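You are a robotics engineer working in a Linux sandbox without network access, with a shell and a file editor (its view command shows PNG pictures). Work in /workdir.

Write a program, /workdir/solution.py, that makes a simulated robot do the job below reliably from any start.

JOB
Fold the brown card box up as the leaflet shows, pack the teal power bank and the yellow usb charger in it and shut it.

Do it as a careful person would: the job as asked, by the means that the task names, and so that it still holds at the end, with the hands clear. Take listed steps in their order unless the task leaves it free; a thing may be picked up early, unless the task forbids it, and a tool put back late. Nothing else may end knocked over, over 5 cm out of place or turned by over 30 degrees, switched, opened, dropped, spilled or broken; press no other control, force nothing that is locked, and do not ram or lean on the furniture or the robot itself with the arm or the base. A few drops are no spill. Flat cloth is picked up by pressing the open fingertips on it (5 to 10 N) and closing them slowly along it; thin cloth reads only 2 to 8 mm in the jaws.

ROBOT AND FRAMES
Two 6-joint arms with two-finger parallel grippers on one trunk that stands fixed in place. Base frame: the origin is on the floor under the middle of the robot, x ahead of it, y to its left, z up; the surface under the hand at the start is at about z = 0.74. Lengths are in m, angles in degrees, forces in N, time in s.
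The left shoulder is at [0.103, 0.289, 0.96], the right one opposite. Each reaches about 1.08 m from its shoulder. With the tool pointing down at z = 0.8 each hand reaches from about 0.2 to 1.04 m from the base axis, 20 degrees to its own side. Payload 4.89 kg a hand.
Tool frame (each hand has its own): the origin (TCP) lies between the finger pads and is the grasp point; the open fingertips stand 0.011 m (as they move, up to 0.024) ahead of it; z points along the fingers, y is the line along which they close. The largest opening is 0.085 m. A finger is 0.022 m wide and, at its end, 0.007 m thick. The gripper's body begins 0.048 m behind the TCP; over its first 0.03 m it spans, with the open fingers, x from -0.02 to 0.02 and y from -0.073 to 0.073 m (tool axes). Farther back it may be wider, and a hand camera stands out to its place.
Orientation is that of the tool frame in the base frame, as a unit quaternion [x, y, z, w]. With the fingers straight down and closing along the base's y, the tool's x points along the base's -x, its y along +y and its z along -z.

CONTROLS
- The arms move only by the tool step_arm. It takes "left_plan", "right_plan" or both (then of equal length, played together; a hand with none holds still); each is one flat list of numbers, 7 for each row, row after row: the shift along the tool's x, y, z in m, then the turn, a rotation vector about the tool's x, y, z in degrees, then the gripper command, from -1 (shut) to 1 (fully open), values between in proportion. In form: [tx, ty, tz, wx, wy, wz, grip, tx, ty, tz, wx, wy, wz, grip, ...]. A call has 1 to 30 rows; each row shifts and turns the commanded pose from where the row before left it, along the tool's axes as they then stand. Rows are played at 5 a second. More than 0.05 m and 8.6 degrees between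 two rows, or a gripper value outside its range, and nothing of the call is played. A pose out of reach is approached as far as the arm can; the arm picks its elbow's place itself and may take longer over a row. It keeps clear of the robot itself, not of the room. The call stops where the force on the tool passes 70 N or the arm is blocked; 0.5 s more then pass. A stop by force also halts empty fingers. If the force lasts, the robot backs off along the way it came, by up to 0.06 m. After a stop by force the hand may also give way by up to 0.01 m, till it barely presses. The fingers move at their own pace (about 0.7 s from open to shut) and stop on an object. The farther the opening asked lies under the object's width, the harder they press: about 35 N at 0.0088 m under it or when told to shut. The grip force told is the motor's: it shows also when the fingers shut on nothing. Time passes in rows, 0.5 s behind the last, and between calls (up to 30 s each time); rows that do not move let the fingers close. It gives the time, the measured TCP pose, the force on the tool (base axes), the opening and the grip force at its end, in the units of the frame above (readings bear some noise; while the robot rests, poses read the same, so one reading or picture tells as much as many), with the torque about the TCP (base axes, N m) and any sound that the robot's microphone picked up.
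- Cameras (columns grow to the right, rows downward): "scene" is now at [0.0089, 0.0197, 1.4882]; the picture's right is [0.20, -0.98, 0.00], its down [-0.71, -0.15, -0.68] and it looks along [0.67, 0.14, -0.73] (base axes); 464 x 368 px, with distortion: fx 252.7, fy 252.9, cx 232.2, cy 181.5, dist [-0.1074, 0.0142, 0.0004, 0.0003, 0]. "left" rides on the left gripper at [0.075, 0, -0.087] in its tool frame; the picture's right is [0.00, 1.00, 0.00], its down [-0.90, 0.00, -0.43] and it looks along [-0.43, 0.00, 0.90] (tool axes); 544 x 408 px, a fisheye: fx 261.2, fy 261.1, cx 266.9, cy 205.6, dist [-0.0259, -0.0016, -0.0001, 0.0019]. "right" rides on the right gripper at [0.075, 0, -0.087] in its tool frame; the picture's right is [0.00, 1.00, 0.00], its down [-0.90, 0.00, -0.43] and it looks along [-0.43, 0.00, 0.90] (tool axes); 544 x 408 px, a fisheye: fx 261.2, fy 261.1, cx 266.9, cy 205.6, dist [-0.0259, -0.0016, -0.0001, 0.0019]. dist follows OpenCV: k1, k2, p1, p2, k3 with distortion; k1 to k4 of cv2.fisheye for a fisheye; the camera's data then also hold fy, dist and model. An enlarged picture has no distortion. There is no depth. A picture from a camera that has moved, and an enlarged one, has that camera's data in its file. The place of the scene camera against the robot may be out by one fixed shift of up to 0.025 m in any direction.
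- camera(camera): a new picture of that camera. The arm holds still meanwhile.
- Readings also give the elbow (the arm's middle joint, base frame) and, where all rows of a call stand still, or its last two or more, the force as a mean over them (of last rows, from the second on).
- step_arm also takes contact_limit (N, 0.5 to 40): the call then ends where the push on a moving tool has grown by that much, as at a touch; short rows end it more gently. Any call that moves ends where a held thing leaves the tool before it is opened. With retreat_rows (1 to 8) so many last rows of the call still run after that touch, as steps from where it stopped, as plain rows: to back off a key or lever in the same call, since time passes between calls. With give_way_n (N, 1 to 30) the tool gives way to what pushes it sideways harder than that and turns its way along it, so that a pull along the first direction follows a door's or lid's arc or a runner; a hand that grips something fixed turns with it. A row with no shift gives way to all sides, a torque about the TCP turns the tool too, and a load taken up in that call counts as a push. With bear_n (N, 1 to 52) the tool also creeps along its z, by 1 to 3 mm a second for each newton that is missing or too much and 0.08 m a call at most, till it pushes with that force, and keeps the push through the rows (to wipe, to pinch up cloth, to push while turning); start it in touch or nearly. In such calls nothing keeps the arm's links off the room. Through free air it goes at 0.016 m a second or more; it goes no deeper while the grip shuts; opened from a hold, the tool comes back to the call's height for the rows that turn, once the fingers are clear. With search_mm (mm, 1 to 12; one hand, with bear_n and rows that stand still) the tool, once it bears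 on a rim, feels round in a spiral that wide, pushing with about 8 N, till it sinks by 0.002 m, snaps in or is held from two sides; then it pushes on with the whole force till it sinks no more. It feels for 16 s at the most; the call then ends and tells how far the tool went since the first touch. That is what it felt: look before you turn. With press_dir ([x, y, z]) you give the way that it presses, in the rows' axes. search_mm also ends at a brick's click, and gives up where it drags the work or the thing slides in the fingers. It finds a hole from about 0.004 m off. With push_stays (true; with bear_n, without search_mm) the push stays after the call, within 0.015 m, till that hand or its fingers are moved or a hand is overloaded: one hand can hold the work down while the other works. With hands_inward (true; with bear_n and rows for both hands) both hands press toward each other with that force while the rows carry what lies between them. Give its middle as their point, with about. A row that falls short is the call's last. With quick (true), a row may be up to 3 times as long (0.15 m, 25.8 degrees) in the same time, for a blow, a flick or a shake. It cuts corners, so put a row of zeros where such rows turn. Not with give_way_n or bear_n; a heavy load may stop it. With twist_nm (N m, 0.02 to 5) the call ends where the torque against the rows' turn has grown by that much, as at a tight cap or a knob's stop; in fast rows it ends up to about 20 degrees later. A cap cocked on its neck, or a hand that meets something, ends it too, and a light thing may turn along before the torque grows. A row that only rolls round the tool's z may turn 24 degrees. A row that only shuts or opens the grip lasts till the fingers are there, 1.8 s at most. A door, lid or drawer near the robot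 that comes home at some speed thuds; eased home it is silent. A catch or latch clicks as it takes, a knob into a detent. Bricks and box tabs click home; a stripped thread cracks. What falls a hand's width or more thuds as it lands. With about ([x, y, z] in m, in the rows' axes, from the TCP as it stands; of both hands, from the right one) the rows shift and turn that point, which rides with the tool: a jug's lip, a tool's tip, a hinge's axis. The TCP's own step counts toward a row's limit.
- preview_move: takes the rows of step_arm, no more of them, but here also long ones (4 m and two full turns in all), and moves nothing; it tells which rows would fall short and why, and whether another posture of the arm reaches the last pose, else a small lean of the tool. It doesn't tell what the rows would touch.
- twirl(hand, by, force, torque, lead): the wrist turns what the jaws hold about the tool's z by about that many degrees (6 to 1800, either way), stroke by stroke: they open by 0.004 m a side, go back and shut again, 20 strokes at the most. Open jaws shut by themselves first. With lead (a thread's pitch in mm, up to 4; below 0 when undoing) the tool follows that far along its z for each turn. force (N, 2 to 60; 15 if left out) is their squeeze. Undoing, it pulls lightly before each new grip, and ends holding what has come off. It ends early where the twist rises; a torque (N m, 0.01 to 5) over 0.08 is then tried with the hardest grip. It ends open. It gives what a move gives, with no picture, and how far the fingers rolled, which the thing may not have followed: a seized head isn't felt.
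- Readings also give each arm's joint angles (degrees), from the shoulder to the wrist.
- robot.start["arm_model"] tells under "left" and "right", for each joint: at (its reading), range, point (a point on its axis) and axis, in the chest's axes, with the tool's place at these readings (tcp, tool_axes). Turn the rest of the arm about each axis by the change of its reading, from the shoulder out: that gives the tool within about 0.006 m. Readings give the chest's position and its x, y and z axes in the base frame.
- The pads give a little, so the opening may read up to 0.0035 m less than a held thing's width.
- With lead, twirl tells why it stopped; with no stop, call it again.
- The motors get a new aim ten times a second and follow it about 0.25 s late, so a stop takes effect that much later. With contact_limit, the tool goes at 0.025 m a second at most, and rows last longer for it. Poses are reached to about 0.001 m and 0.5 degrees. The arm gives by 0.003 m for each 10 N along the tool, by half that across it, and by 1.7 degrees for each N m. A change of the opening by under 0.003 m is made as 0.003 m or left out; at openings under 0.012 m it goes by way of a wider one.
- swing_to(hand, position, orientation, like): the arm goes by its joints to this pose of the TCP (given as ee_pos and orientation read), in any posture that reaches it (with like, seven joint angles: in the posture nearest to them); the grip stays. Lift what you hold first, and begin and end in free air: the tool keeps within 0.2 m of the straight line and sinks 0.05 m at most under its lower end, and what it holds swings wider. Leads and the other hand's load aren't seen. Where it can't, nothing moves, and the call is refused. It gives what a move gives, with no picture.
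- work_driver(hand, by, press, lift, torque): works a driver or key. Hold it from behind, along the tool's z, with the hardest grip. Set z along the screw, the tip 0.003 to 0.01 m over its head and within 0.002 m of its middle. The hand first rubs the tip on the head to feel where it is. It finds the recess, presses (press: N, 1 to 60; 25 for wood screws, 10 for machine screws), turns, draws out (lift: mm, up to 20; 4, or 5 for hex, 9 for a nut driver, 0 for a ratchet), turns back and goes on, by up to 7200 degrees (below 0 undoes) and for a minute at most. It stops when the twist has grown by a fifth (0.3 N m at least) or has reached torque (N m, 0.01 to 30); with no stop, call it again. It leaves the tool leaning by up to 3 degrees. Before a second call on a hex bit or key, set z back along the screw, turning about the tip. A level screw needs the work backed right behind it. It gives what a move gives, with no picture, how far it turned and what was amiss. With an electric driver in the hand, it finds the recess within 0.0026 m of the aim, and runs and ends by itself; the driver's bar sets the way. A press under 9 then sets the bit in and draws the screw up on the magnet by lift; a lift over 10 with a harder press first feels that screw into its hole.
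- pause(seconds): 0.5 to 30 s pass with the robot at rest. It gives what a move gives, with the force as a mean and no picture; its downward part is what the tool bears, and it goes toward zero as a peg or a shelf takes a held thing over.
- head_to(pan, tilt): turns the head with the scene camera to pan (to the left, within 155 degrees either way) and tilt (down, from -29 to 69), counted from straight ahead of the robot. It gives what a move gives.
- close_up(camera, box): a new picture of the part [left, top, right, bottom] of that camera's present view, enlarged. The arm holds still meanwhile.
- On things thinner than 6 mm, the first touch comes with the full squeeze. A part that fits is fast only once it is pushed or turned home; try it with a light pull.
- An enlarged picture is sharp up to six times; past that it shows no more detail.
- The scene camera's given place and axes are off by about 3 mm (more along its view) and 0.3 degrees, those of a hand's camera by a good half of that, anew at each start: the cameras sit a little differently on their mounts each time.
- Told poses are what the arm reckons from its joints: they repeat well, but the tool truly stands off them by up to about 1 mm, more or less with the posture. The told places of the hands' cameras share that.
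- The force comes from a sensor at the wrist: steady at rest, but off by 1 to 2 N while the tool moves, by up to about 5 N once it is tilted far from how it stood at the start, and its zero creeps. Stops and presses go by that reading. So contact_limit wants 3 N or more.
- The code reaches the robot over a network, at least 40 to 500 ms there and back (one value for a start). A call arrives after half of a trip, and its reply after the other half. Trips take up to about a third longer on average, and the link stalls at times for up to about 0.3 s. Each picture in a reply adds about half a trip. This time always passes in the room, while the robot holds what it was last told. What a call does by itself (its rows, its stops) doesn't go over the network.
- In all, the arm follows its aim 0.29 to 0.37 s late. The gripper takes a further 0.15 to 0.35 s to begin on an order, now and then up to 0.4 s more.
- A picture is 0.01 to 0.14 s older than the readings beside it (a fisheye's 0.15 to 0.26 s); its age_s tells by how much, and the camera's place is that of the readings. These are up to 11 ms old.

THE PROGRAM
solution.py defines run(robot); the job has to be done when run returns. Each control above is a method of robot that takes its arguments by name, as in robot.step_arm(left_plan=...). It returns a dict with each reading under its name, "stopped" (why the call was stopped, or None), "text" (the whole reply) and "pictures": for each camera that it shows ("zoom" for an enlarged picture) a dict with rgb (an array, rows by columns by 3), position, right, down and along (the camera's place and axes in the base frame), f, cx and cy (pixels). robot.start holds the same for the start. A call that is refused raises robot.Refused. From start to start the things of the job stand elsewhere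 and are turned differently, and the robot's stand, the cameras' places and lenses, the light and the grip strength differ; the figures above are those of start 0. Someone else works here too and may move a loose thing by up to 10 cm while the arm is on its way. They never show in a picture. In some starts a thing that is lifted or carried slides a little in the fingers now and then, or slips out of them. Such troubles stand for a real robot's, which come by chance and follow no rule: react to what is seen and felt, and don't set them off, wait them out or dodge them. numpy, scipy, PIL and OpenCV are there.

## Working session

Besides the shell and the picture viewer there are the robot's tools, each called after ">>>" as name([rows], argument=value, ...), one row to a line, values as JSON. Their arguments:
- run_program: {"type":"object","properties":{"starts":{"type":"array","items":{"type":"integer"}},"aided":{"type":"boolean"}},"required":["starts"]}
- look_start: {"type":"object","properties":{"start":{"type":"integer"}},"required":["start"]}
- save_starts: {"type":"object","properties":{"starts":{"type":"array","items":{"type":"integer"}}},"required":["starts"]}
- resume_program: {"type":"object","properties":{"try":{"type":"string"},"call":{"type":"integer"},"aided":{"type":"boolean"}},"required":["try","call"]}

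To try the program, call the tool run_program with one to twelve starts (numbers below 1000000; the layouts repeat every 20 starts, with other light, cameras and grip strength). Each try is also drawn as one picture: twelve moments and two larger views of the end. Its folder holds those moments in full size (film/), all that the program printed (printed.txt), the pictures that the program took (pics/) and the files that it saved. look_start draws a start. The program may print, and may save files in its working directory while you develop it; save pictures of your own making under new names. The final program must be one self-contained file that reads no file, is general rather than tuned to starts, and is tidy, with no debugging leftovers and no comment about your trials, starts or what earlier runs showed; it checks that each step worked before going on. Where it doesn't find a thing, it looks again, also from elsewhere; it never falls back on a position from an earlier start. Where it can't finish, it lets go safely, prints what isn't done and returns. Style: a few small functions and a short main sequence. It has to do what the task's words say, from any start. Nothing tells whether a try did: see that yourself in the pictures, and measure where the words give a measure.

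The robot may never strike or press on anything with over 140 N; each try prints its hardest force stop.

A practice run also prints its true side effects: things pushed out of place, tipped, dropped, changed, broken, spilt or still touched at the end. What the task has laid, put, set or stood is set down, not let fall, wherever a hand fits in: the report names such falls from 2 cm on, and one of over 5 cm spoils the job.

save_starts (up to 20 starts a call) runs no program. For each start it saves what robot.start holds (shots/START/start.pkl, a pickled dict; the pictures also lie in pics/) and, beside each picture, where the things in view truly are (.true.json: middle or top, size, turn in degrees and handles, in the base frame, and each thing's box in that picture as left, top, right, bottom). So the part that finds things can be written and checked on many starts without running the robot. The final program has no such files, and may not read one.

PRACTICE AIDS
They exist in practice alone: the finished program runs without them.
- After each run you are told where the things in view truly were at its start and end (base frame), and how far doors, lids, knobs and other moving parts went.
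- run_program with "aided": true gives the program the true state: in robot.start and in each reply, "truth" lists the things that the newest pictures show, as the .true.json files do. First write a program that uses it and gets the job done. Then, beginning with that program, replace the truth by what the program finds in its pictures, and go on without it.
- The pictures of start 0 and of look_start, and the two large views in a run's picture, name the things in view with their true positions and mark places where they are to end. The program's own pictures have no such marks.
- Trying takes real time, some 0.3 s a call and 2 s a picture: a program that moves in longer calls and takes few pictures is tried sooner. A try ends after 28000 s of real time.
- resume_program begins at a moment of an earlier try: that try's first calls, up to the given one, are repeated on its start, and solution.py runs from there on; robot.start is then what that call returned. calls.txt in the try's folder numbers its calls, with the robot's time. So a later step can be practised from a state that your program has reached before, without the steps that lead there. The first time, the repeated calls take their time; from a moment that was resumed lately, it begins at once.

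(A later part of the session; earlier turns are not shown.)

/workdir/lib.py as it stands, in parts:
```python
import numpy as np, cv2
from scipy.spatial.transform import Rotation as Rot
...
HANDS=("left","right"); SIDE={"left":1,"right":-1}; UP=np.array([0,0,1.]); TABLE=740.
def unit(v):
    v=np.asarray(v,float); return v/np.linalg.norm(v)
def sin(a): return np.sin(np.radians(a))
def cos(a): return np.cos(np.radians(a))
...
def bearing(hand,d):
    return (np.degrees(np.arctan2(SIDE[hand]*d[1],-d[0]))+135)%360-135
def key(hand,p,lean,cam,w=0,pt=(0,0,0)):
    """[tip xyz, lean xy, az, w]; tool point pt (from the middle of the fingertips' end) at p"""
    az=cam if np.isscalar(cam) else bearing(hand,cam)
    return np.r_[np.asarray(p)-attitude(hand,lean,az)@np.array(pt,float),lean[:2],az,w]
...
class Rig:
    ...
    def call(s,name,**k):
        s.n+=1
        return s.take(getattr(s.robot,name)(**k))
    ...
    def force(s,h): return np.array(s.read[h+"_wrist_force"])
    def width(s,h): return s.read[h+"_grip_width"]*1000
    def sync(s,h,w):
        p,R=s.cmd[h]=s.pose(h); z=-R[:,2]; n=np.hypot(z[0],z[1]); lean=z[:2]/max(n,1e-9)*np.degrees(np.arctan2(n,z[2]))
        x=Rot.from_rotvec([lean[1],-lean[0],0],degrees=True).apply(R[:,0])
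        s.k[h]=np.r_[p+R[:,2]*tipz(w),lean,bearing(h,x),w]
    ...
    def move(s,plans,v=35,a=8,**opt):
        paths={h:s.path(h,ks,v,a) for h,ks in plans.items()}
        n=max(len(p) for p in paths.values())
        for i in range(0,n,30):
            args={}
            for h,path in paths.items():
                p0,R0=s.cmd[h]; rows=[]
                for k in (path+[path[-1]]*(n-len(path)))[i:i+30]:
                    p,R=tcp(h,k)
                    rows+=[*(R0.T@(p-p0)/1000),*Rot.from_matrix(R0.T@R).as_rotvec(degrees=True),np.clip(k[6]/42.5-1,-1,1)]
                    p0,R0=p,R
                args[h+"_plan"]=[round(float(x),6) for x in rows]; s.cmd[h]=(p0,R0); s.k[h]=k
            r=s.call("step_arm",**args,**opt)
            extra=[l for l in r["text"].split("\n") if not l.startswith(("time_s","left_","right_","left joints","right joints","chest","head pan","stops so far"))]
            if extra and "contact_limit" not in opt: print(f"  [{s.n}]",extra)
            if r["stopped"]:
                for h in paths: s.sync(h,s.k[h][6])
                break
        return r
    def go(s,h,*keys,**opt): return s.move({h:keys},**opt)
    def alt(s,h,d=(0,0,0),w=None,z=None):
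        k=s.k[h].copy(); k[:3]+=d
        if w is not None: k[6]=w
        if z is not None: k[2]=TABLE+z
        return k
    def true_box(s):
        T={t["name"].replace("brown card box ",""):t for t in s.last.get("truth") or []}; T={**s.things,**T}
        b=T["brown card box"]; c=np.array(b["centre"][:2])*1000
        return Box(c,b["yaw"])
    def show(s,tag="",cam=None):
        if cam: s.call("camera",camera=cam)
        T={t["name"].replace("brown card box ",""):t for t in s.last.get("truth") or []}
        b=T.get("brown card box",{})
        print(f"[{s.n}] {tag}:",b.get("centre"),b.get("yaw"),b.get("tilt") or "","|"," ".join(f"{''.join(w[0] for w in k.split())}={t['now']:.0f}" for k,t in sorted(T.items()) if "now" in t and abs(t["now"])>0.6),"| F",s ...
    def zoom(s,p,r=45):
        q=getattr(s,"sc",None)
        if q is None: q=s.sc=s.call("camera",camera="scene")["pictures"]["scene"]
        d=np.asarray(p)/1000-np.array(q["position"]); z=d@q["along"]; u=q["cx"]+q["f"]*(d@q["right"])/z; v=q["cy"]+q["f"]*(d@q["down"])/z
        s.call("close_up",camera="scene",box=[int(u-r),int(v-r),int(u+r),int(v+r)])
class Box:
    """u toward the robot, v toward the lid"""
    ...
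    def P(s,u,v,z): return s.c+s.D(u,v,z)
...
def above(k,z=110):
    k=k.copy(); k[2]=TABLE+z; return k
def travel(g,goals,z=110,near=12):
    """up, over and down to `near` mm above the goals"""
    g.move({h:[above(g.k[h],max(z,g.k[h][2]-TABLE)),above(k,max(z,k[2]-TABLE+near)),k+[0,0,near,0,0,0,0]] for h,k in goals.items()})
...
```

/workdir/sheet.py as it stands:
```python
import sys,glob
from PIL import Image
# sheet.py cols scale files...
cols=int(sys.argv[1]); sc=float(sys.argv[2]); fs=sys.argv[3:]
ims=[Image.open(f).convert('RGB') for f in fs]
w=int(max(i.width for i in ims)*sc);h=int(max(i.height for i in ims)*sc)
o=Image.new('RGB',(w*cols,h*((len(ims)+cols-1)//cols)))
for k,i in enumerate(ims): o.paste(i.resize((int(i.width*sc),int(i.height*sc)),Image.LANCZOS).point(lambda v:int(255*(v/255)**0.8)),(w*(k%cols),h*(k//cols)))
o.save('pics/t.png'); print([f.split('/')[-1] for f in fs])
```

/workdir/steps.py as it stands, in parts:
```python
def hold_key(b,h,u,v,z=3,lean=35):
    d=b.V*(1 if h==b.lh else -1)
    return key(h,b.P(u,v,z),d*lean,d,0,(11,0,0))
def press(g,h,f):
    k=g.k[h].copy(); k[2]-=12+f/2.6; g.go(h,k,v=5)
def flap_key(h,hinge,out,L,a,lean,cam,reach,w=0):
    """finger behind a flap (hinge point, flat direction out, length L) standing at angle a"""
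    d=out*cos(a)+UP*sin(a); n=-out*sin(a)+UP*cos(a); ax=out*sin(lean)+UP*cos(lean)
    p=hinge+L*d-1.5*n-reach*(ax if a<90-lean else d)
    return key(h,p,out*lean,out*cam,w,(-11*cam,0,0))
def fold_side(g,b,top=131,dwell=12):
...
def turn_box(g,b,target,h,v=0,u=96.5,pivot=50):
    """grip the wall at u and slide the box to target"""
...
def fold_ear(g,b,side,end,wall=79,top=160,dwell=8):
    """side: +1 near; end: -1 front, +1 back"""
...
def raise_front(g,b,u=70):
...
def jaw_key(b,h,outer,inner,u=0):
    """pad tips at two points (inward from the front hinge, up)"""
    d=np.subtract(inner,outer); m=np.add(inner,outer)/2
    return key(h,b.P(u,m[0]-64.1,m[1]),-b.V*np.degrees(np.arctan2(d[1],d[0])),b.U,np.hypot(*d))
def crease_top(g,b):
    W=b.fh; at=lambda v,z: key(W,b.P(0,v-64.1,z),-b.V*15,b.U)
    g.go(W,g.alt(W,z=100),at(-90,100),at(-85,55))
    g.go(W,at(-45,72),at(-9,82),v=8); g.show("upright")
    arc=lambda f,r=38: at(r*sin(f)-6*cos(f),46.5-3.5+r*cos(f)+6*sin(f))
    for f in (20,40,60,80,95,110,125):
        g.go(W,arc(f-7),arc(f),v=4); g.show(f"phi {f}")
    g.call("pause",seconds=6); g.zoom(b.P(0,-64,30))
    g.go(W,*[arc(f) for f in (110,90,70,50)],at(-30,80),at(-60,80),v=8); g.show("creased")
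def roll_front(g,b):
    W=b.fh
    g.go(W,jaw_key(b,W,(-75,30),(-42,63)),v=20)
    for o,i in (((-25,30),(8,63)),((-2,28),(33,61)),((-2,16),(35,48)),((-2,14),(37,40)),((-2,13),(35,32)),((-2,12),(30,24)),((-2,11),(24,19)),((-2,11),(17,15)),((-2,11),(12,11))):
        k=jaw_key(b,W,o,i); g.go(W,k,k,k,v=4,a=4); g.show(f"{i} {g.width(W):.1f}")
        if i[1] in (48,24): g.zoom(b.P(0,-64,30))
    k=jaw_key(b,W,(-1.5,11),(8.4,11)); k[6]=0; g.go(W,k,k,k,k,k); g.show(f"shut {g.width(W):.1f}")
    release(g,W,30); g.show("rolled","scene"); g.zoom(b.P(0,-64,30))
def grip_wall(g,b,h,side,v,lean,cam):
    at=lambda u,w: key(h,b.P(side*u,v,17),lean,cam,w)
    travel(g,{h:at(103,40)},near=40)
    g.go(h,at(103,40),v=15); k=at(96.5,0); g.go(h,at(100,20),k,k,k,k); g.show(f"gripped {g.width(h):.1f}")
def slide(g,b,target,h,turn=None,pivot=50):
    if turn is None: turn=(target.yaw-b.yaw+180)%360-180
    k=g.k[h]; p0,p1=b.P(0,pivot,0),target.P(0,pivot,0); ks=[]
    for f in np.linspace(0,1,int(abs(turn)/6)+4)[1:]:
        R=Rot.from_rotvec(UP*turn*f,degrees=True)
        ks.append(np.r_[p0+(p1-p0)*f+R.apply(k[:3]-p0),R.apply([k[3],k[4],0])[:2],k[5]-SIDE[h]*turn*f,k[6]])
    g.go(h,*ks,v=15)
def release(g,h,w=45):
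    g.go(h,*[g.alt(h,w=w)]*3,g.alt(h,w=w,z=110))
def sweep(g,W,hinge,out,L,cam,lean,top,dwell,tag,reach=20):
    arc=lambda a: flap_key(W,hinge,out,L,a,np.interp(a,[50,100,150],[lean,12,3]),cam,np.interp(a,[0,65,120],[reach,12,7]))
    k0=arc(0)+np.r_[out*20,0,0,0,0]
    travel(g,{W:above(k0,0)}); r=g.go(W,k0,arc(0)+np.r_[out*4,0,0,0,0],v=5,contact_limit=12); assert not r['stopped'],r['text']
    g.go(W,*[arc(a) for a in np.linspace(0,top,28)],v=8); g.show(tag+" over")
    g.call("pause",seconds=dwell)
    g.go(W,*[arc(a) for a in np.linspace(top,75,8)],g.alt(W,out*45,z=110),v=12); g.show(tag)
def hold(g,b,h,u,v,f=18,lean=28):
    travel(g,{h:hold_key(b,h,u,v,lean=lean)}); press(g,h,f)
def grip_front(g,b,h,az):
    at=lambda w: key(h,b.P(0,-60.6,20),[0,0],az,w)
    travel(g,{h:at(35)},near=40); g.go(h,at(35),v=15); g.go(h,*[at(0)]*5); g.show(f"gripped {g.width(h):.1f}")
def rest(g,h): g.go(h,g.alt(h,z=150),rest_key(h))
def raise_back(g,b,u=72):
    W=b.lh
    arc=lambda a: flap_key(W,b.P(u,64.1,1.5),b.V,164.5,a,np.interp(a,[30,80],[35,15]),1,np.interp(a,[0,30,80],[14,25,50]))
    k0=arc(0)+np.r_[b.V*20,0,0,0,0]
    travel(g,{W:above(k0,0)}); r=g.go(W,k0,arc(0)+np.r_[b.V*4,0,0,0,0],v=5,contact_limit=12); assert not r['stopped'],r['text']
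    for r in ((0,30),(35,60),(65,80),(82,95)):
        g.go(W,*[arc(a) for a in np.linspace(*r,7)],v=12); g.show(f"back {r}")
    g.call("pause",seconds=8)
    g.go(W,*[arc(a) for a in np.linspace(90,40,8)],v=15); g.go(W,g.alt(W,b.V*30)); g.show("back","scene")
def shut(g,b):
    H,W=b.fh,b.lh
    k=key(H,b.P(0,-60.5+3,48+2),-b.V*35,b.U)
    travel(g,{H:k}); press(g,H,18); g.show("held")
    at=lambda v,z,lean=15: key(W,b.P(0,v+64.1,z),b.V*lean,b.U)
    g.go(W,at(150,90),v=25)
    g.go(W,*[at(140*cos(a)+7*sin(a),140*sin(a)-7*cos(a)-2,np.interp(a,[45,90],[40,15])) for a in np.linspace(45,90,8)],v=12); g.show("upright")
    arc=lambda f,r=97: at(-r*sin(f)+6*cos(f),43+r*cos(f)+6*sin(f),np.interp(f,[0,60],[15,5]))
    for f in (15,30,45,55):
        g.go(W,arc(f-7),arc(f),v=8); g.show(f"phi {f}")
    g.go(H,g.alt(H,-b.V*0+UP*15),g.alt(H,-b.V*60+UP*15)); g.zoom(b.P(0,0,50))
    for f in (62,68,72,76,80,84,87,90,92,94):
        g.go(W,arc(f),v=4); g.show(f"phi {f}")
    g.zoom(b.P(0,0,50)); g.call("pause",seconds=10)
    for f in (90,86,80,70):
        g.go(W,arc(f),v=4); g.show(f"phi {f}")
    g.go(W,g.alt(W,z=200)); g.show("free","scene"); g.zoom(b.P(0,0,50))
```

```bash
cd /workdir; cut -c1-170 runs/022_start2/printed.txt | head -18; python3 sheet.py 2 1 runs/022_start2/pics/*zoom*.png; tail -22 runs/022_start2/calls.txt | tr '\n' ';'
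```

```text
[1] : [0.53, 0.049, 0.742] -180.0  | fw=89 iw=98 lfe=90 llw=103 ls=89 lf=103 rbe=96 rlw=103 rs=89 wt=81 | F [-0.5 -0.6  0. ] [ 0.1  0.5 -0.9]
[4] gripped 9.5: [0.53, 0.049, 0.742] -180.0  | fw=90 iw=100 lbe=96 lfe=90 llw=103 ls=89 rbe=96 rlw=103 rs=89 wt=81 | F [-0.6  0.6  0.3] [0.6 0.3 0.3]
[9] back (0, 30): [0.472, 0.05, 0.743] 180.0 1 | bw=18 fw=90 iw=100 lbe=96 lfe=90 ls=89 l=13 lf=103 rbe=96 rlw=103 rs=89 wt=81 | F [-1.6  2.   6. ] [ 0.  -1.5 -2.5]
[10] back (35, 60): [0.472, 0.05, 0.742] 180.0 1 | bw=50 fw=90 iw=100 lbe=96 lfe=90 ls=89 l=12 lf=103 rbe=96 rlw=103 rs=89 wt=81 | F [0.5 1.2 3.8] [-0.3 -1.8 -1.4]
[11] back (65, 80): [0.472, 0.05, 0.741] 180.0  | bw=85 fw=90 iw=100 lbe=96 lfe=90 ls=89 l=-9 lf=103 rbe=96 rlw=103 rs=89 wt=81 | F [1.3 3.  4.5] [-4.8 -7.8 23.1]
[12] back (82, 95): [0.471, 0.049, 0.742] 180.0  | bw=91 fw=90 iw=100 lbe=96 lfe=90 ls=89 l=6 lf=103 rbe=96 rlw=103 rs=89 wt=81 | F [-0.2  1.8  4.3] [-0.8 -1.9 -1. ]
[16] back: [0.471, 0.049, 0.742] 180.0  | bw=46 fw=90 iw=100 lbe=96 lfe=90 ls=89 l=1 lf=103 rbe=96 rlw=103 rs=89 wt=81 | F [-2.   0.   4.1] [-0.3  0.8 -2.2]
[19] open: [0.56, 0.049, 0.742] 180.0  | bw=46 fw=89 iw=99 lbe=96 lfe=90 ls=89 lf=103 rbe=96 rlw=103 rs=89 wt=80 | F [-0.8 -0.3 -0.3] [-0.2  0.7 -1.9]
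[23] held: [0.56, 0.049, 0.742] 180.0  | bw=46 fw=90 iw=99 lbe=96 lfe=90 ls=89 lf=103 rbe=96 rlw=103 rs=89 wt=80 | F [-4.4 -1.2 20.2] [-0.4  1.  -2. ]
[25] upright: [0.56, 0.049, 0.742] 180.0  | bw=88 fw=90 iw=99 lfe=90 llw=103 ls=89 l=5 lf=103 rbe=96 rlw=103 rs=89 wt=80 | F [-3.3 -1.8 20. ] [-0.4 -0.8 -1.3]
[26] phi 15: [0.56, 0.049, 0.743] 180.0 1 | bw=91 fw=90 iw=99 lfe=90 llw=103 ls=89 l=14 lf=103 rbe=96 rlw=103 rs=89 wt=80 | F [-3.6 -0.1 20.6] [ 1.  -1.9 -0.4]
[27] phi 30: [0.561, 0.049, 0.744] 180.0 2 | bw=91 fw=90 iw=99 lfe=90 llw=103 ls=89 l=29 lf=103 rbe=96 rlw=103 rs=89 wt=80 | F [-3.5  0.8 20.3] [ 1.2 -1.5 -0.1]
[28] phi 45: [0.561, 0.049, 0.744] 180.0 2 | bw=91 fw=90 iw=99 lfe=90 llw=103 ls=89 l=44 lf=103 rbe=96 rlw=103 rs=89 wt=80 | F [-3.3  0.7 20.6] [ 0.6 -1.8 -0.1]
[29] phi 55: [0.561, 0.049, 0.743] 180.0 1 | bw=91 fw=90 iw=99 lfe=90 llw=103 ls=89 l=54 lf=103 rbe=96 rlw=103 rs=89 wt=80 | F [-2.5 -0.1 19.9] [ 0.2 -1.9 -0.1]
[32] phi 62: [0.561, 0.056, 0.741] 180.0  | bw=91 fw=89 iw=99 lfe=90 llw=103 ls=89 l=60 lf=103 rbe=96 rlw=103 rs=89 wt=80 | F [-0.4 -1.1  0.6] [ 0.4 -1.   0.8]
[33] phi 68: [0.561, 0.057, 0.741] 180.0  | bw=91 fw=89 iw=99 lfe=90 llw=103 ls=89 l=66 lf=103 rbe=96 rlw=103 rs=89 wt=80 | F [-0.6 -1.2  0.6] [-0.7 -0.6  0.7]
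[34] phi 72: [0.561, 0.058, 0.741] 180.0  | bw=91 fw=89 iw=99 lfe=90 llw=103 ls=89 l=70 lf=103 rbe=96 rlw=103 rs=89 wt=80 | F [-0.9 -0.9  0.6] [-0.2 -1.3  0.4]
[35] phi 76: [0.561, 0.058, 0.741] 180.0  | bw=91 fw=89 iw=99 lfe=90 llw=103 ls=89 l=74 lf=103 rbe=96 rlw=103 rs=89 wt=80 | F [-0.6 -1.1  0.7] [ 0.1 -0.9  0.8]
['214_zoom.png', '236_zoom.png', '246_zoom.png', '258_zoom.png', '266_zoom.png']
200 553.0 s step_arm;201 554.4 s step_arm;202 554.5 s close_up;203 555.8 s step_arm;204 557.1 s step_arm;205 558.2 s step_arm;206 559.4 s step_arm;207 560.5 s step_arm;208 561.6 s step_arm;209 562.7 s step_arm;210 563.8 s step_arm;211 564.7 s step_arm;212 565.6 s step_arm;213 565.7 s close_up;214 576.4 s pause;215 577.5 s step_arm;216 578.6 s step_arm;217 579.9 s step_arm;218 581.6 s step_arm;219 583.1 s step_arm;220 583.2 s camera;221 583.4 s close_up;
```

View /workdir/pics/t.png

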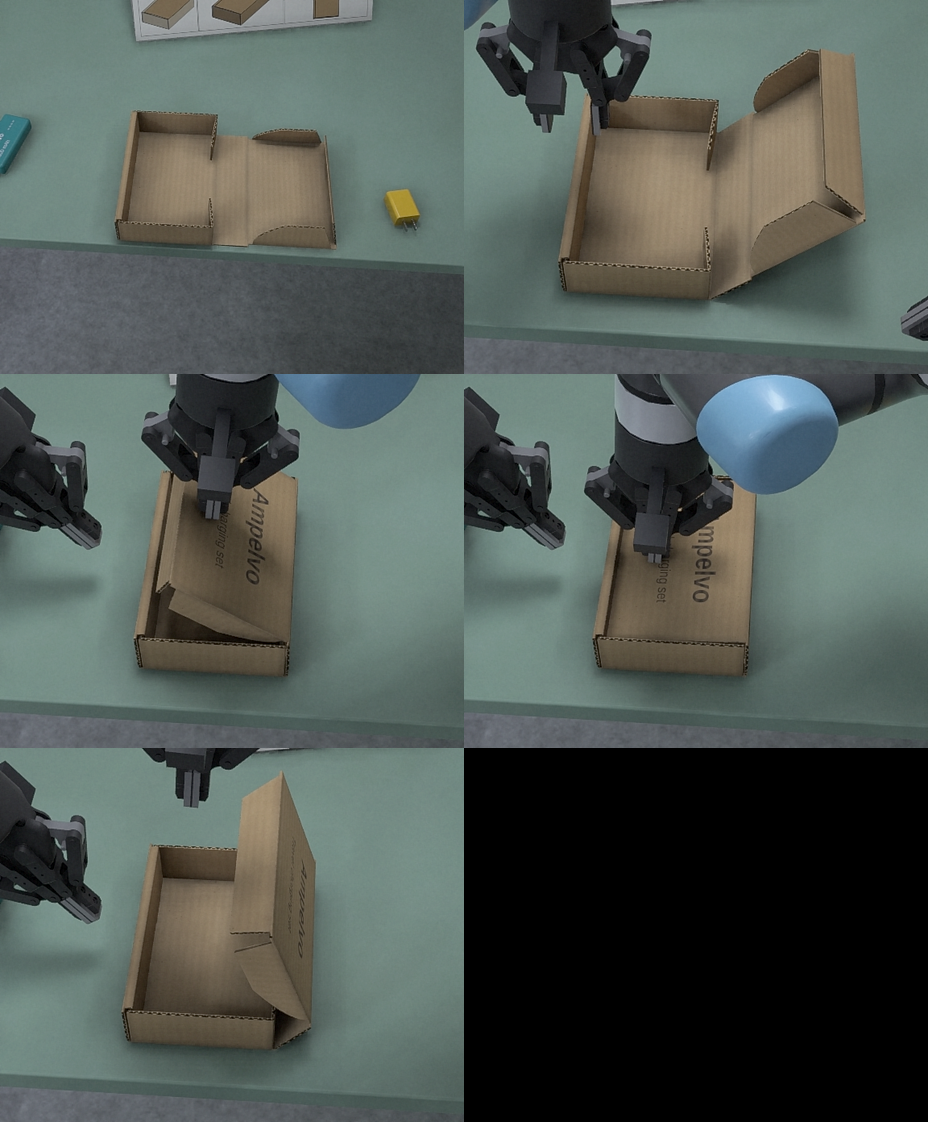

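```bash
cd /workdir
python3 - <<'E'
s=open('/workdir/lib.py').read()
s=s.replace('''        n=max(len(p) for p in paths.values())
        for i in range(0,n,30):''','''        n=max(len(p) for p in paths.values()); i=0
        while i<n:''').replace('''                for h in paths: s.sync(h,s.k[h][6])
                break
''','''                for h in paths: s.sync(h,s.k[h][6])
                if "held thing left" not in r["stopped"]: break
                i+=int(re.search(r"row (\\d+)",r["text"]).group(1))-1
            else: i+=30
''').replace("import numpy as np, cv2","import re, numpy as np, cv2").replace('''        T={t["name"].replace("brown card box ",""):t for t in s.last.get("truth") or []}
        b=T.get("brown card box",{})''','''        T={t["name"].replace("brown card box ",""):t for t in s.last.get("truth") or []}
        b=T.get("brown card box",{}); old=getattr(s,"old",{}); s.old={**old,**{k:t["now"] for k,t in T.items() if "now" in t}}
        T={k:t for k,t in T.items() if "now" in t and abs(t["now"]-old.get(k,0))>0.9}
        s.old={**old,**{k:t["now"] for k,t in T.items()}}''').replace(''' if "now" in t and abs(t["now"])>0.6)''',')')
open('/workdir/lib.py','w').write(s)
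s=open('/workdir/steps.py').read()
a=s.index("def crease_top"); e=s.index("def grip_wall")
s=s[:a]+'''def crease_top(g,b):
    W=b.fh; at=lambda v,z: key(W,b.P(0,v-64.1,z),-b.V*15,b.U)
    g.go(W,g.alt(W,z=100),at(-90,100),at(-85,55))
    arc=lambda f,r=39: at(r*sin(f)-6*cos(f),46.5-3.5+r*cos(f)+6*sin(f))
    g.go(W,at(-45,72),*[arc(f) for f in np.linspace(-5,96,14)],v=6); g.show("creasing")
    g.call("pause",seconds=8)
    g.go(W,*[arc(f) for f in (85,70,50)],at(-30,80),at(-60,80),v=10); g.show("creased")
def roll_front(g,b):
    W=b.fh
    g.go(W,jaw_key(b,W,(-75,30),(-42,63)),v=20)
    for o,i in (((-25,30),(8,63)),((-3,28),(36,62)),((-3,16),(40,48)),((-3,14),(41,38)),((-3,12),(38,29)),((-2,12),(30,22)),((-2,11),(22,17)),((-2,11),(16,13))):
        k=jaw_key(b,W,o,i); g.go(W,k,k,k,v=4,a=4); g.show(f"{i} {g.width(W):.1f}")
    k=jaw_key(b,W,(-1.5,11),(8.4,11)); k[6]=0; g.go(W,k,k,k,k,k); g.show(f"shut {g.width(W):.1f}")
    g.go(W,*[g.alt(W,w=25)]*3,g.alt(W,w=25,z=62),*[g.alt(W,w=0,z=62)]*3)
    g.go(W,key(W,b.P(0,-60.6,54),[0,0],b.U),key(W,b.P(0,-60.6,41),[0,0],b.U),v=3); g.show("pressed"); g.go(W,g.alt(W,z=70))
'''+s[e:]
a=s.index("def raise_back")
s=s[:a]+'''def raise_back(g,b,u=72):
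    W=b.lh
    arc=lambda a: flap_key(W,b.P(u,64.1,1.5),b.V,164.5,a,np.interp(a,[30,80],[35,20]),1,np.interp(a,[0,30,80],[14,22,25]))
    k0=arc(0)+np.r_[b.V*20,0,0,0,0]
    travel(g,{W:above(k0,0)}); r=g.go(W,k0,arc(0)+np.r_[b.V*4,0,0,0,0],v=5,contact_limit=12); assert not r['stopped'],r['text']
    g.go(W,*[arc(a) for a in np.linspace(0,95,28)],v=12); g.show(f"back")
    g.call("pause",seconds=8)
    g.go(W,*[arc(a) for a in np.linspace(90,40,8)],v=15); g.go(W,g.alt(W,b.V*30)); g.show("back","scene")
def pack(g,b,h,name,width,u,v,along):
    g.show("","scene"); t=g.things[name]; c=np.array(t["centre"])*1000; d=np.array([cos(t["yaw"]),sin(t["yaw"]),0])
    a0,a1=min(((bearing(h,d*i),bearing(h,along*j)) for i in (1,-1) for j in (1,-1)),key=lambda p:max(abs(p[0]-45),abs(p[1]-45))+abs(p[0]-p[1])/4)
    at=lambda w: key(h,[c[0],c[1],TABLE+5],[0,0],a0,w)
    travel(g,{h:at(75)},z=190,near=40); g.go(h,at(75),v=15); g.go(h,at(width+6),*[at(width-10)]*4); print(g.width(h))
    k=key(h,b.P(u,v,8.5),[0,0],a1,width-10)
    travel(g,{h:k},z=190,near=45); g.go(h,k,v=8); g.show("placed")
    g.go(h,*[g.alt(h,w=width+7)]*4,g.alt(h,w=width+7,z=190)); rest(g,h)
def shut(g,b,r=40):
    H,W=b.fh,b.lh
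    k=key(H,b.P(0,-60.5+4,48+3),-b.V*45,b.U)
    travel(g,{H:k}); press(g,H,18); g.show("held")
    at=lambda v,z,lean=15: key(W,b.P(0,v+64.1,z),b.V*lean,b.U)
    g.go(W,g.alt(W,z=200),at(190,200),at(150,80,40),v=25)
    g.go(W,*[at(125*cos(a)+7*sin(a),125*sin(a)-7*cos(a)-2,np.interp(a,[45,90],[45,30])) for a in np.linspace(42,90,8)],v=12); g.show("upright")
    arc=lambda f,r=r: at(-r*sin(f)+6*cos(f),43+r*cos(f)+6*sin(f),np.interp(f,[0,60],[30,15]))
    g.go(W,*[arc(f,np.interp(f,[0,20,42],[80,80,r])) for f in np.linspace(0,42,10)],v=8); g.show("42")
    tuck=lambda v,z: key(H,b.P(0,v,z),-b.V*50,-b.V,0,(-11,0,0))
    g.go(H,g.alt(H,UP*15),g.alt(H,-b.V*70+UP*25),tuck(-110,75))
    for f in (50,57,63):
        g.go(W,arc(f),v=4); g.show(f"phi {f}")
    for v,z,f in ((-75,80,63),(-65,74,63),(-56,70,63),(-49,69,64),(-48.5,64,68),(-50,59,72),(-51,58,76),(-52,58,80)):
        g.move({H:[tuck(v,z)],W:[arc(f)]},v=4); g.show(f"tuck {v} {z} {f}")
        if f in(64,80): g.zoom(b.P(0,0,50))
    g.go(H,g.alt(H,-b.V*40),v=10); g.show("out")
    for f in (86,92,98):
        g.go(W,arc(f),v=4); g.show(f"phi {f}")
    g.zoom(b.P(0,0,50)); g.call("pause",seconds=10)
    g.go(W,arc(70),v=2); g.go(W,g.alt(W,z=200)); g.show("free","scene"); g.call("pause",seconds=30); g.show("later"); g.zoom(b.P(0,0,50))
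'''
open('/workdir/steps.py','w').write(s)
E
cat > e17.py <<'E'
XE=430
def drag(g,t):
    for i in range(3):
        b=g.true_box()
        if np.linalg.norm(b.c-t.c)<5 and abs((b.yaw-t.yaw+180)%360-180)<2.5: break
        pts={b.fh:-90,b.lh:240}
        travel(g,{h:hold_key(b,h,0,v,lean=20) for h,v in pts.items()},z=30)
        g.move({h:[g.alt(h,(0,0,-17))] for h in HANDS},v=5)
        g.move({h:[hold_key(t,h,0,v,-2,lean=20)] for h,v in pts.items()},v=8); g.show("dragged")
def run(robot):
    g=Rig(robot); b=g.true_box()
    drag(g,Box([XE+112,50*np.sign(-b.V[1])],180*round(b.yaw/180)))
    b=g.true_box(); fold_side(g,b,134)
    b=g.true_box(); turn_box(g,b,Box([XE+114,-50*np.sign(-b.V[1])],180*round(b.yaw/180)+180),b.fh)
    b=g.true_box(); fold_side(g,b,134)
    b=g.true_box(); hold(g,b,b.lh,0,45,15)
    for s in (1,-1): fold_ear(g,b,s,-1,top=148)
    grip_wall(g,b,b.fh,1,0,[0,0],b.V*-1); release(g,b.fh); rest(g,b.fh)
    grip_wall(g,b,b.lh,-1,20,b.V*25,b.V); slide(g,b,Box([XE+42,b.c[1]],b.yaw),b.lh); g.go(b.lh,g.alt(b.lh,(0,0,-4)),v=2); g.show("slid","scene")
    b=g.true_box(); raise_front(g,b); b=g.true_box(); crease_top(g,b); roll_front(g,b)
    release(g,b.lh); grip_front(g,b,b.fh,b.U); t=Box([XE+100,b.c[1]],b.yaw); slide(g,b,t,b.fh); b=t
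    for s in (1,-1): fold_ear(g,b,s,1,wall=90,top=165,dwell=10)
    release(g,b.fh,35); b=g.true_box(); g.go(b.lh,g.alt(b.lh,b.V*200))
    hold(g,b,b.fh,0,150); g.show("held","scene")
    sweep(g,b.lh,b.P(92,184,1.5),b.U,36,-1,25,168,12,"wing"); rest(g,b.lh)
    grip_front(g,b,b.fh,b.U); slide(g,b,Box([XE+100,-b.c[1]],b.yaw+180),b.fh,turn=-180*SIDE[b.fh],pivot=80); release(g,b.fh,35); rest(g,b.fh); g.show("turned","scene"); b=g.true_box()
    hold(g,b,b.fh,0,150); g.show("held","scene")
    sweep(g,b.lh,b.P(92,184,1.5),b.U,36,-1,25,168,12,"wing"); rest(g,b.lh)
    grip_front(g,b,b.fh,b.U); slide(g,b,Box([XE+42,b.c[1]],b.yaw),b.fh); release(g,b.fh,35); b=g.true_box()
    hold(g,b,b.fh,-10,160); g.show("held","scene")
    sweep(g,b.lh,b.P(67,227.1,1.5),b.V,36.5,1,35,125,5,"flap",14)
    grip_front(g,b,b.fh,b.U); g.go(b.fh,g.alt(b.fh,(0,0,-3))); raise_back(g,b)
    t=Box([XE+130,b.c[1]],b.yaw); slide(g,b,t,b.fh); release(g,b.fh,35); rest(g,b.fh); rest(g,b.lh); g.show("open","scene"); b=g.true_box()
    pack(g,b,"left","teal power bank",44,-30,0,b.U); pack(g,b,"right","yellow usb charger",33,56,0,b.V)
    g.show("packed","scene"); g.zoom(b.P(0,0,50)); print("SHUT at",g.n)
    shut(g,g.true_box())
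E
./mk e17.py
```

```text
(no output)
```

>>> run_program(starts=[2], aided=true)

```text
start 2: the program ran to its end; ended at 633 s after 208 calls; force stops 0; side effects: none; picture: runs/023_start2/film.png
truly, at the start (base frame, m): brown card box middle [0.596, 0.05, 0.741], turned 176.0 degrees; teal power bank middle [0.582, 0.302, 0.751], turned -12.0 degrees; brown card box inside top [0.595, 0.048, 0.743], turned 176.0 degrees; yellow usb charger middle [0.497, -0.273, 0.751], turned 12.0 degrees; brown card box lid flap middle [0.579, -0.195, 0.741], turned to 0.0 degrees (shut 90.0, open 0.0); brown card box lid middle [0.584, -0.118, 0.741], turned to -0.0 degrees (shut 90.0, open 0.0); brown card box inner wall middle [0.605, 0.188, 0.741], turned to 0.0 degrees (shut 90.0, open 0.0); brown card box right lid wing middle [0.475, -0.113, 0.741], turned to 0.0 degrees (shut 90.0, open 0.0); brown card box left lid wing middle [0.692, -0.128, 0.741], turned to 0.0 degrees (shut 90.0, open 0.0); brown card box wall top middle [0.603, 0.162, 0.741], turned to -0.0 degrees (shut 90.0, open 0.0); brown card box left front ear middle [0.72, 0.131, 0.741], turned to -0.0 degrees (shut 90.0, open 0.0); brown card box back wall middle [0.59, -0.037, 0.741], turned to -0.0 degrees (shut 90.0, open 0.0); brown card box front wall middle [0.601, 0.137, 0.741], turned to -0.0 degrees (shut 90.0, open 0.0); brown card box right back ear middle [0.471, -0.028, 0.741], turned to 0.0 degrees (shut 90.0, open 0.0); brown card box left back ear middle [0.708, -0.044, 0.741], turned to 0.0 degrees (shut 90.0, open 0.0); brown card box right front ear middle [0.483, 0.147, 0.741], turned to -0.0 degrees (shut 90.0, open 0.0)
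truly, at the end (base frame, m): brown card box middle [0.561, 0.006, 0.741], turned 31.0 degrees; teal power bank middle [0.582, 0.302, 0.751], turned -12.0 degrees; brown card box inside top [0.56, 0.007, 0.743], turned 31.0 degrees; yellow usb charger middle [0.513, -0.024, 0.754], turned 122.0 degrees; brown card box inner wall middle [0.616, -0.084, 0.789], turned to 16.5 degrees (shut 90.0, open 0.0); brown card box wall top middle [0.616, -0.084, 0.764], turned to 52.2 degrees (shut 90.0, open 0.0); brown card box front wall middle [0.605, -0.066, 0.751], turned to 24.8 degrees (shut 90.0, open 0.0); brown card box left front ear middle [0.531, -0.087, 0.77], turned to 84.1 degrees (shut 90.0, open 0.0); brown card box right front ear middle [0.661, -0.009, 0.772], turned to 81.3 degrees (shut 90.0, open 0.0); brown card box left side middle [0.475, -0.047, 0.764], turned to 77.8 degrees (shut 90.0, open 0.0); brown card box right side middle [0.65, 0.06, 0.763], turned to 70.2 degrees (shut 90.0, open 0.0); brown card box back wall middle [0.516, 0.08, 0.742], turned to 0.0 degrees (shut 90.0, open 0.0); brown card box left back ear middle [0.43, 0.027, 0.763], turned to 0.3 degrees (shut 90.0, open 0.0); brown card box right back ear middle [0.605, 0.133, 0.763], turned to 0.7 degrees (shut 90.0, open 0.0); brown card box lid middle [0.474, 0.15, 0.741], turned to -0.0 degrees (shut 90.0, open 0.0); brown card box left lid wing middle [0.396, 0.106, 0.758], turned to 99.8 degrees (shut 90.0, open 0.0)
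truly, parts that move: brown card box lid flap turns from 90 (shut) to 0 (open) degrees: 0 at the start, 0 to 0.5 on the way, 0.5 at the end; brown card box lid turns from 90 (shut) to 0 (open) degrees: -0 at the start, -0.7 to 0.2 on the way, -0 at the end; brown card box inner wall turns from 90 (shut) to 0 (open) degrees: 0 at the start, -3.6 to 62.4 on the way, 16.5 at the end; brown card box right lid wing turns from 90 (shut) to 0 (open) degrees: 0 at the start, 0 to 0.5 on the way, 0.5 at the end; brown card box left lid wing turns from 90 (shut) to 0 (open) degrees: 0 at the start, 0 to 166.1 on the way, 99.8 at the end; brown card box wall top turns from 90 (shut) to 0 (open) degrees: -0 at the start, -0 to 97.4 on the way, 52.2 at the end; brown card box left front ear turns from 90 (shut) to 0 (open) degrees: -0 at the start, -0 to 142.1 on the way, 84.1 at the end; brown card box back wall turns from 90 (shut) to 0 (open) degrees: -0 at the start, -1.6 to 0.1 on the way, 0 at the end
 -0.8  0.3] [-0.5  0.  -1. ]
[159] open: [0.569, -0.006, 0.742] 31.0  |  | F [-1.1  0.2  0.4] [-0.4  0.3 -0.5]
[160] : [0.569, -0.006, 0.742] 31.0  |  | F [-1.1  0.2  0.4] [-0.4  0.3 -0.5]
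34.0
[165] placed: [0.569, -0.006, 0.742] 31.0  |  | F [-0.5  0.2  0.9] [ 0.  -0.1 -1.1]
[168] : [0.569, -0.006, 0.742] 31.0  |  | F [-0.7 -0.6  0.6] [ 0.4 -0.2 -1. ]
33.300000000000004
[173] placed: [0.569, -0.006, 0.741] 31.0  |  | F [-0.7 -0.5  0.2] [-0.3 -0.2  0.5]
[176] packed: [0.569, -0.006, 0.741] 31.0  |  | F [-0.5 -0.4  0.3] [ 0.1  0.8 -0.8]
SHUT at 178
[180] held: [0.569, -0.005, 0.742] 31.0  | fw=9 iw=24 wt=66 | F [-0.5 -0.1  0.3] [ 2.6 -1.   0.8]
[182] upright: [0.569, -0.005, 0.742] 31.0  |  | F [-0.7 -0.2  0.6] [ 1.5 -1.   0.2]
[183] 42: [0.568, -0.005, 0.742] 31.0  |  | F [-0.8 -0.1  0.7] [ 1.3 -1.4  0. ]
[185] phi 50: [0.571, -0.008, 0.742] 30.0  | fw=22 iw=13 wt=49 | F [-0.6 -0.1  0.7] [ 0.9 -1.6 -2.3]
[186] phi 57: [0.571, -0.008, 0.742] 30.0  |  | F [-1.2  0.   0.6] [ 1.  -0.7 -2.6]
[187] phi 63: [0.571, -0.008, 0.742] 30.0  |  | F [-0.8  0.   1.1] [ 1.  -0.9 -2.9]
[188] tuck -75 80 63: [0.567, -0.003, 0.742] 31.0  | fw=32 iw=20 wt=62 | F [-0.6 -0.1  0.7] [ 1.9 -1.6 -3.7]
[189] tuck -65 74 63: [0.567, -0.003, 0.741] 31.0  | iw=26 wt=71 | F [-0.6 -0.1  1. ] [ 1.5 -2.3 -1.2]
[190] tuck -56 70 63: [0.565, 0.0, 0.741] 31.0  | fw=34 iw=28 rfe=81 rs=67 wt=77 | F [-0.6 -0.2  0.9] [ 1.7 -1.5 -0.9]
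[191] tuck -49 69 64: [0.562, 0.005, 0.742] 31.0  | wt=78 | F [-0.7  0.1  1. ] [ 0.9 -2.2 -0.1]
[193] tuck -48.5 64 68: [0.561, 0.006, 0.742] 31.0  | fw=30 iw=31 rfe=89 rs=70 wt=84 | F [-0.8  0.   1.2] [ 1.8 -2.5  2.4]
[194] tuck -50 59 72: [0.561, 0.006, 0.741] 31.0  | fw=24 iw=35 lfe=88 wt=88 | F [-0.8  0.1  0.9] [ 1.6 -1.9  0.7]
[195] tuck -51 58 76: [0.561, 0.006, 0.742] 31.0  | fw=22 iw=36 rfe=88 wt=90 | F [-0.6 -0.3  1. ] [ 1.6 -1.1  0.6]
[196] tuck -52 58 80: [0.561, 0.006, 0.742] 31.0  | fw=20 lfe=86 rfe=87 | F [-0.7 -0.2  0.7] [ 2.6 -0.6 -0.4]
[198] out: [0.561, 0.006, 0.741] 31.0  | fw=25 iw=16 lfe=84 rfe=81 wt=52 | F [-0.8  0.   0.9] [ 1.3 -1.  -3.3]
[199] phi 86: [0.561, 0.006, 0.741] 31.0  |  | F [-0.8 -0.2  1. ] [ 1.7 -0.7 -3.5]
[200] phi 92: [0.561, 0.006, 0.741] 31.0  |  | F [-0.9 -0.3  0.6] [ 1.8 -0.8 -3.3]
[201] phi 98: [0.561, 0.006, 0.741] 31.0  |  | F [-0.8 -0.5  0.6] [ 1.6 -1.1 -3.2]
[206] free: [0.561, 0.006, 0.741] 31.0  |  | F [-0.4 -0.2  0.1] [ 1.6 -0.8 -3. ]
[207] later: [0.561, 0.006, 0.741] 31.0  |  | F [-0.4 -0.2  0. ] [ 1.5 -0.7 -3.5]
```

```bash
cd /workdir; sed -n 12,46p runs/023_start2/printed.txt | sed 's/\[0\.[0-9]*, -\?0\.[0-9]*, 0.74[0-9]\]//' | cut -c1-150
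```

```text
[30] over:  0.0  | ls=131 | F [-0.9 -0.3 19.3] [-4.2 -0.2  0.9]
[31] dwelt:  0.0  |  | F [-0.2 -0.3 18.9] [-4.2  0.3  0.5]
[32] side:  0.0  | ls=78 | F [-0.3 -0.9 18.9] [-1.9  0.3  0.7]
[38] ear over:  0.0  | lfe=142 ls=74 | F [-1.   0.5 14.2] [ 0.1 -1.3  0. ]
[41] ear:  0.0  | lfe=84 | F [-0.8  0.6 14. ] [ 0.2  0.2 -0.6]
[44] ear over:  0.0  | rfe=138 rs=75 | F [-1.2  0.6 14.4] [ 0.3 -1.5 -0.4]
[47] ear:  0.0  | rfe=81 rs=73 | F [-0.8  0.3 14. ] [ 0.9  0.8 -1.4]
[50] gripped 2.7:  0.0  | ls=90 | F [-1.4  0.6 14.5] [-1.1 -1.8  7.4]
[55] gripped 2.7:  0.0  | ls=78 rs=90 | F [ 0.1 -0.6  0.2] [-0.1 -0.2 -0.4]
[58] slid:  0.0  |  | F [-1.5 -0.5  9.9] [-0.2 -0.4 -0.7]
[60] under:  0.0  |  | F [-1.  -0.4  9.4] [-0.8 -0.6 -1.2]
[61] front (0, 30):  -1.0  | fw=18 iw=9 wt=10 | F [0.2 0.8 8.2] [-0.9 -3.  -2.6]
[62] front (35, 60):  -1.0  | fw=48 rfe=87 | F [-1.7  1.9  9. ] [-0.9 -2.4 -2. ]
[63] front (65, 80):  -1.0  | fw=73 iw=4 rfe=89 wt=6 | F [-0.8  1.3  8.8] [-0.1 -3.1  0.1]
[64] front (82, 92):  -1.0  | fw=85 lfe=88 | F [-0.5  1.3  8.8] [ 0.4 -1.9 -0.4]
[66] front:  0.0  | fw=47 iw=1 lfe=84 rfe=87 wt=1 | F [ 0.5 -1.5  7.8] [-0.3  0.6 -1.7]
[69] creasing:  -1.0  | fw=91 iw=19 lfe=105 ls=86 rfe=105 wt=71 | F [-0.1  1.9  6.9] [-1.7 -2.2  8.6]
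[71] creased:  0.0  | fw=52 iw=6 lfe=84 ls=78 rfe=87 wt=46 | F [-0.3  1.3  6. ] [ 0.1  1.1 -1.8]
[73] (8, 63) 47.3:  0.0  | fw=78 lfe=86 rfe=89 wt=52 | F [-0.5 -0.9  5.9] [-0.4 -1.6 -1.7]
[74] (36, 62) 50.5:  0.0  | fw=90 iw=8 lfe=104 ls=80 wt=60 | F [ 0.1 -1.2  5. ] [-0.7 -1.  -1. ]
[75] (40, 48) 54.0:  0.0  | iw=12 lfe=107 ls=86 rfe=90 wt=76 | F [-0.1  0.3  5.8] [-1.4  0.2  1.1]
[76] (41, 38) 51.2:  0.0  | iw=14 lfe=104 ls=91 wt=88 | F [0.2 1.3 4.9] [1.4 0.3 2.2]
[77] (38, 29) 46.0:  0.0  | iw=26 lfe=102 wt=85 | F [ 0.4 -0.1  5.7] [ 0.   2.8 10.9]
[78] (30, 22) 34.5:  0.0  | fw=88 iw=38 lfe=90 ls=90 wt=97 | F [-0.5 -1.2  4.5] [0.8 2.6 2.9]
  [79] ['stopped in row 4 (right hand): the held thing left the tool; the commanded pose is now the measured one']
[80] (22, 17) 25.3:  0.0  | iw=53 | F [-0.5 -1.5  0.2] [-0.6  2.7  3.5]
[81] (16, 13) 21.5:  0.0  | iw=61 | F [-0.3 -2.9  0. ] [-1.1  3.   7.8]
[82] shut 21.5:  1.0  | iw=62 | F [ 0.1 -5.2  0.1] [-2.2  6.8 11.8]
[84] pressed:  0.0  | fw=50 iw=46 rfe=88 wt=75 | F [-0.1 -1.   0.4] [-5.   0.2 19.9]
[89] gripped 10.7:  0.0  | fw=43 iw=9 lfe=84 ls=78 rfe=77 rs=78 wt=50 | F [-0.3 -0.5  0.2] [-2.3  1.3 11.4]
[93] ear over: [0.562, -0.04, 0.751] -16.0 8 | fw=79 iw=-3 lfe=89 ls=92 rfe=86 rs=74 wt=26 | F [-13.3  15.1   6. ] [ 19.2 -13.4  32.1]
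[96] ear:  0.0 1 | fw=24 iw=3 lfe=84 ls=78 rfe=80 wt=65 | F [-0.1 -0.2 -0.3] [1.6 1.  1.4]
[99] ear over: [0.493, -0.017, 0.762] 18.0 18 | bw=-2 fw=40 iw=1 rfe=88 rs=92 wt=69 | F [12.8 14.3 11.1] [-16.6 -13.5   3.7]
[102] ear: [0.511, -0.009, 0.779] 8.0 26 | fw=32 iw=5 wt=80 | F [ 4.8 -0.2 -1. ] [-5.1  0.3  1.4]
[107] held:  14.0  | bw=-0 fw=35 rfe=81 rs=78 | F [-0.8 -0.5  0.1] [-4.  -2.8 16.7]
```

```bash
cd /workdir; grep -n "\[1[4-6][0-9]\]" runs/023_start2/printed.txt | grep -v "| F" | cut -c1-260 | head -5; python3 - <<'E'
s=open('/workdir/lib.py').read()
s=s.replace("def unit(v):",'''def print(*a): open("log.txt","a").write(" ".join(map(str,a))+"\\n")
def unit(v):''')
s=s.replace('''print(f"[{s.n}] {tag}:",b.get("centre"),b.get("yaw"),b.get("tilt") or "","|",''','''print(f"[{s.n}] {tag}:",*[round(x*1000) for x in b.get("centre",[])[:2]],b.get("yaw"),b.get("tilt") or "","|",''')
s=s.replace('''"| F",s.force("left"),s.force("right"))''','''"|",*[",".join(f"{x:.0f}" for x in s.force(h)) for h in HANDS])''')
open('/workdir/lib.py','w').write(s)
s=open('/workdir/steps.py').read()
s=s.replace("((-2,12),(30,22)),((-2,11),(22,17)),((-2,11),(16,13))):","((-2,12),(30,22)),((-2,13),(23,18)),((-2,17),(17,19))):").replace("k=jaw_key(b,W,(-1.5,11),(8.4,11)); k[6]=0; g.go(W,k,k,k,k,k); g.show(f\"shut {g.width(W):.1f}\")","k=jaw_key(b,W,(-1.5,21),(10,21)); k[6]=0; g.go(W,k,k,k,k,k); g.show(f\"shut {g.width(W):.1f}\"); assert g.width(W)<11")
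open('/workdir/steps.py','w').write(s)
s=open('/workdir/e17.py').read()
a=s.index("    drag(g,Box"); e=s.index("    release(g,b.lh); grip_front")
open('/workdir/e18.py','w').write("XE=430\ndef run(robot):\n    g=Rig(robot); g.show('','scene'); b=g.true_box(); g.k[b.lh][6]=0; roll_front(g,b)\n"+s[e:])
E
./mk e18.py; sed -n 69,73p runs/023_start2/calls.txt
```

```text
69 207.3 s step_arm
70 215.9 s pause
71 219.4 s step_arm
72 220.9 s step_arm
73 224.6 s step_arm
```

>>> resume_program(try="023_start2", call=71, aided=true)

```text
start 2: the program crashed; ended at 241 s after 12 calls; force stops 0; side effects: set box front is still touched; set box inner is still touched; set box right side is still touched; picture: runs/024_start2/film.png
truly, at the start (base frame, m): brown card box middle [0.596, 0.05, 0.741], turned 176.0 degrees; teal power bank middle [0.582, 0.302, 0.751], turned -12.0 degrees; brown card box inside top [0.595, 0.048, 0.743], turned 176.0 degrees; yellow usb charger middle [0.497, -0.273, 0.751], turned 12.0 degrees; brown card box lid flap middle [0.579, -0.195, 0.741], turned to 0.0 degrees (shut 90.0, open 0.0); brown card box lid middle [0.584, -0.118, 0.741], turned to -0.0 degrees (shut 90.0, open 0.0); brown card box inner wall middle [0.605, 0.188, 0.741], turned to 0.0 degrees (shut 90.0, open 0.0); brown card box right lid wing middle [0.475, -0.113, 0.741], turned to 0.0 degrees (shut 90.0, open 0.0); brown card box left lid wing middle [0.692, -0.128, 0.741], turned to 0.0 degrees (shut 90.0, open 0.0); brown card box wall top middle [0.603, 0.162, 0.741], turned to -0.0 degrees (shut 90.0, open 0.0); brown card box left front ear middle [0.72, 0.131, 0.741], turned to -0.0 degrees (shut 90.0, open 0.0); brown card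 box back wall middle [0.59, -0.037, 0.741], turned to -0.0 degrees (shut 90.0, open 0.0); brown card box front wall middle [0.601, 0.137, 0.741], turned to -0.0 degrees (shut 90.0, open 0.0); brown card box right back ear middle [0.471, -0.028, 0.741], turned to 0.0 degrees (shut 90.0, open 0.0); brown card box left back ear middle [0.708, -0.044, 0.741], turned to 0.0 degrees (shut 90.0, open 0.0); brown card box right front ear middle [0.483, 0.147, 0.741], turned to -0.0 degrees (shut 90.0, open 0.0)
truly, at the end (base frame, m): brown card box middle [0.472, -0.052, 0.744], turned 1.0 degrees; teal power bank middle [0.582, 0.302, 0.751], turned -12.0 degrees; brown card box inside top [0.472, -0.051, 0.745], turned 1.0 degrees; yellow usb charger middle [0.497, -0.273, 0.751], turned 12.0 degrees; brown card box wall top middle [0.473, -0.113, 0.79], turned to 95.9 degrees (shut 90.0, open 0.0); brown card box inner wall middle [0.473, -0.102, 0.769], turned to 62.9 degrees (shut 90.0, open 0.0); brown card box front wall middle [0.473, -0.117, 0.768], turned to 88.6 degrees (shut 90.0, open 0.0); brown card box right side middle [0.568, -0.051, 0.765], turned to 90.3 degrees (shut 90.0, open 0.0); brown card box right back ear middle [0.567, 0.035, 0.764], turned to 0.0 degrees (shut 90.0, open 0.0); brown card box right front ear middle [0.541, -0.112, 0.766], turned to 89.5 degrees (shut 90.0, open 0.0); brown card box left front ear middle [0.405, -0.114, 0.768], turned to 89.5 degrees (shut 90.0, open 0.0); brown card box left side middle [0.375, -0.053, 0.768], turned to 89.9 degrees (shut 90.0, open 0.0); brown card box back wall middle [0.471, 0.034, 0.743], turned to 0.7 degrees (shut 90.0, open 0.0); brown card box right lid wing middle [0.578, 0.12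, 0.742], turned to 0.4 degrees (shut 90.0, open 0.0); brown card box lid middle [0.469, 0.116, 0.743], turned to 0.2 degrees (shut 90.0, open 0.0); brown card box left back ear middle [0.374, 0.033, 0.766], turned to 0.3 degrees (shut 90.0, open 0.0)
truly, parts that move: brown card box lid flap turns from 90 (shut) to 0 (open) degrees: 0 at the start, 0 to 0 on the way, -0 at the end; brown card box lid turns from 90 (shut) to 0 (open) degrees: -0 at the start, -0 to 0.2 on the way, 0.2 at the end; brown card box inner wall turns from 90 (shut) to 0 (open) degrees: 0 at the start, 0 to 62.9 on the way, 62.9 at the end; brown card box right lid wing turns from 90 (shut) to 0 (open) degrees: 0 at the start, 0 to 0.4 on the way, 0.4 at the end; brown card box left lid wing turns from 90 (shut) to 0 (open) degrees: 0 at the start, 0 to 0.1 on the way, 0 at the end; brown card box wall top turns from 90 (shut) to 0 (open) degrees: -0 at the start, -0 to 97.4 on the way, 95.9 at the end; brown card box left front ear turns from 90 (shut) to 0 (open) degrees: -0 at the start, -0 to 142.1 on the way, 89.5 at the end; brown card box back wall turns from 90 (shut) to 0 (open) degrees: -0 at the start, -0 to 0.7 on the way, 0.7 at the end
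Traceback (most recent call last):
  File "solution.py", line 258, in run
    g=Rig(robot); g.show('','scene'); b=g.true_box(); g.k[b.lh][6]=0; roll_front(g,b)
                                                                      ~~~~~~~~~~^^^^^
  File "solution.py", line 190, in roll_front
    k=jaw_key(b,W,(-1.5,21),(10,21)); k[6]=0; g.go(W,k,k,k,k,k); g.show(f"shut {g.width(W):.1f}"); assert g.width(W)<11
                                                                                                          ^^^^^^^^^^^^^
AssertionError
```

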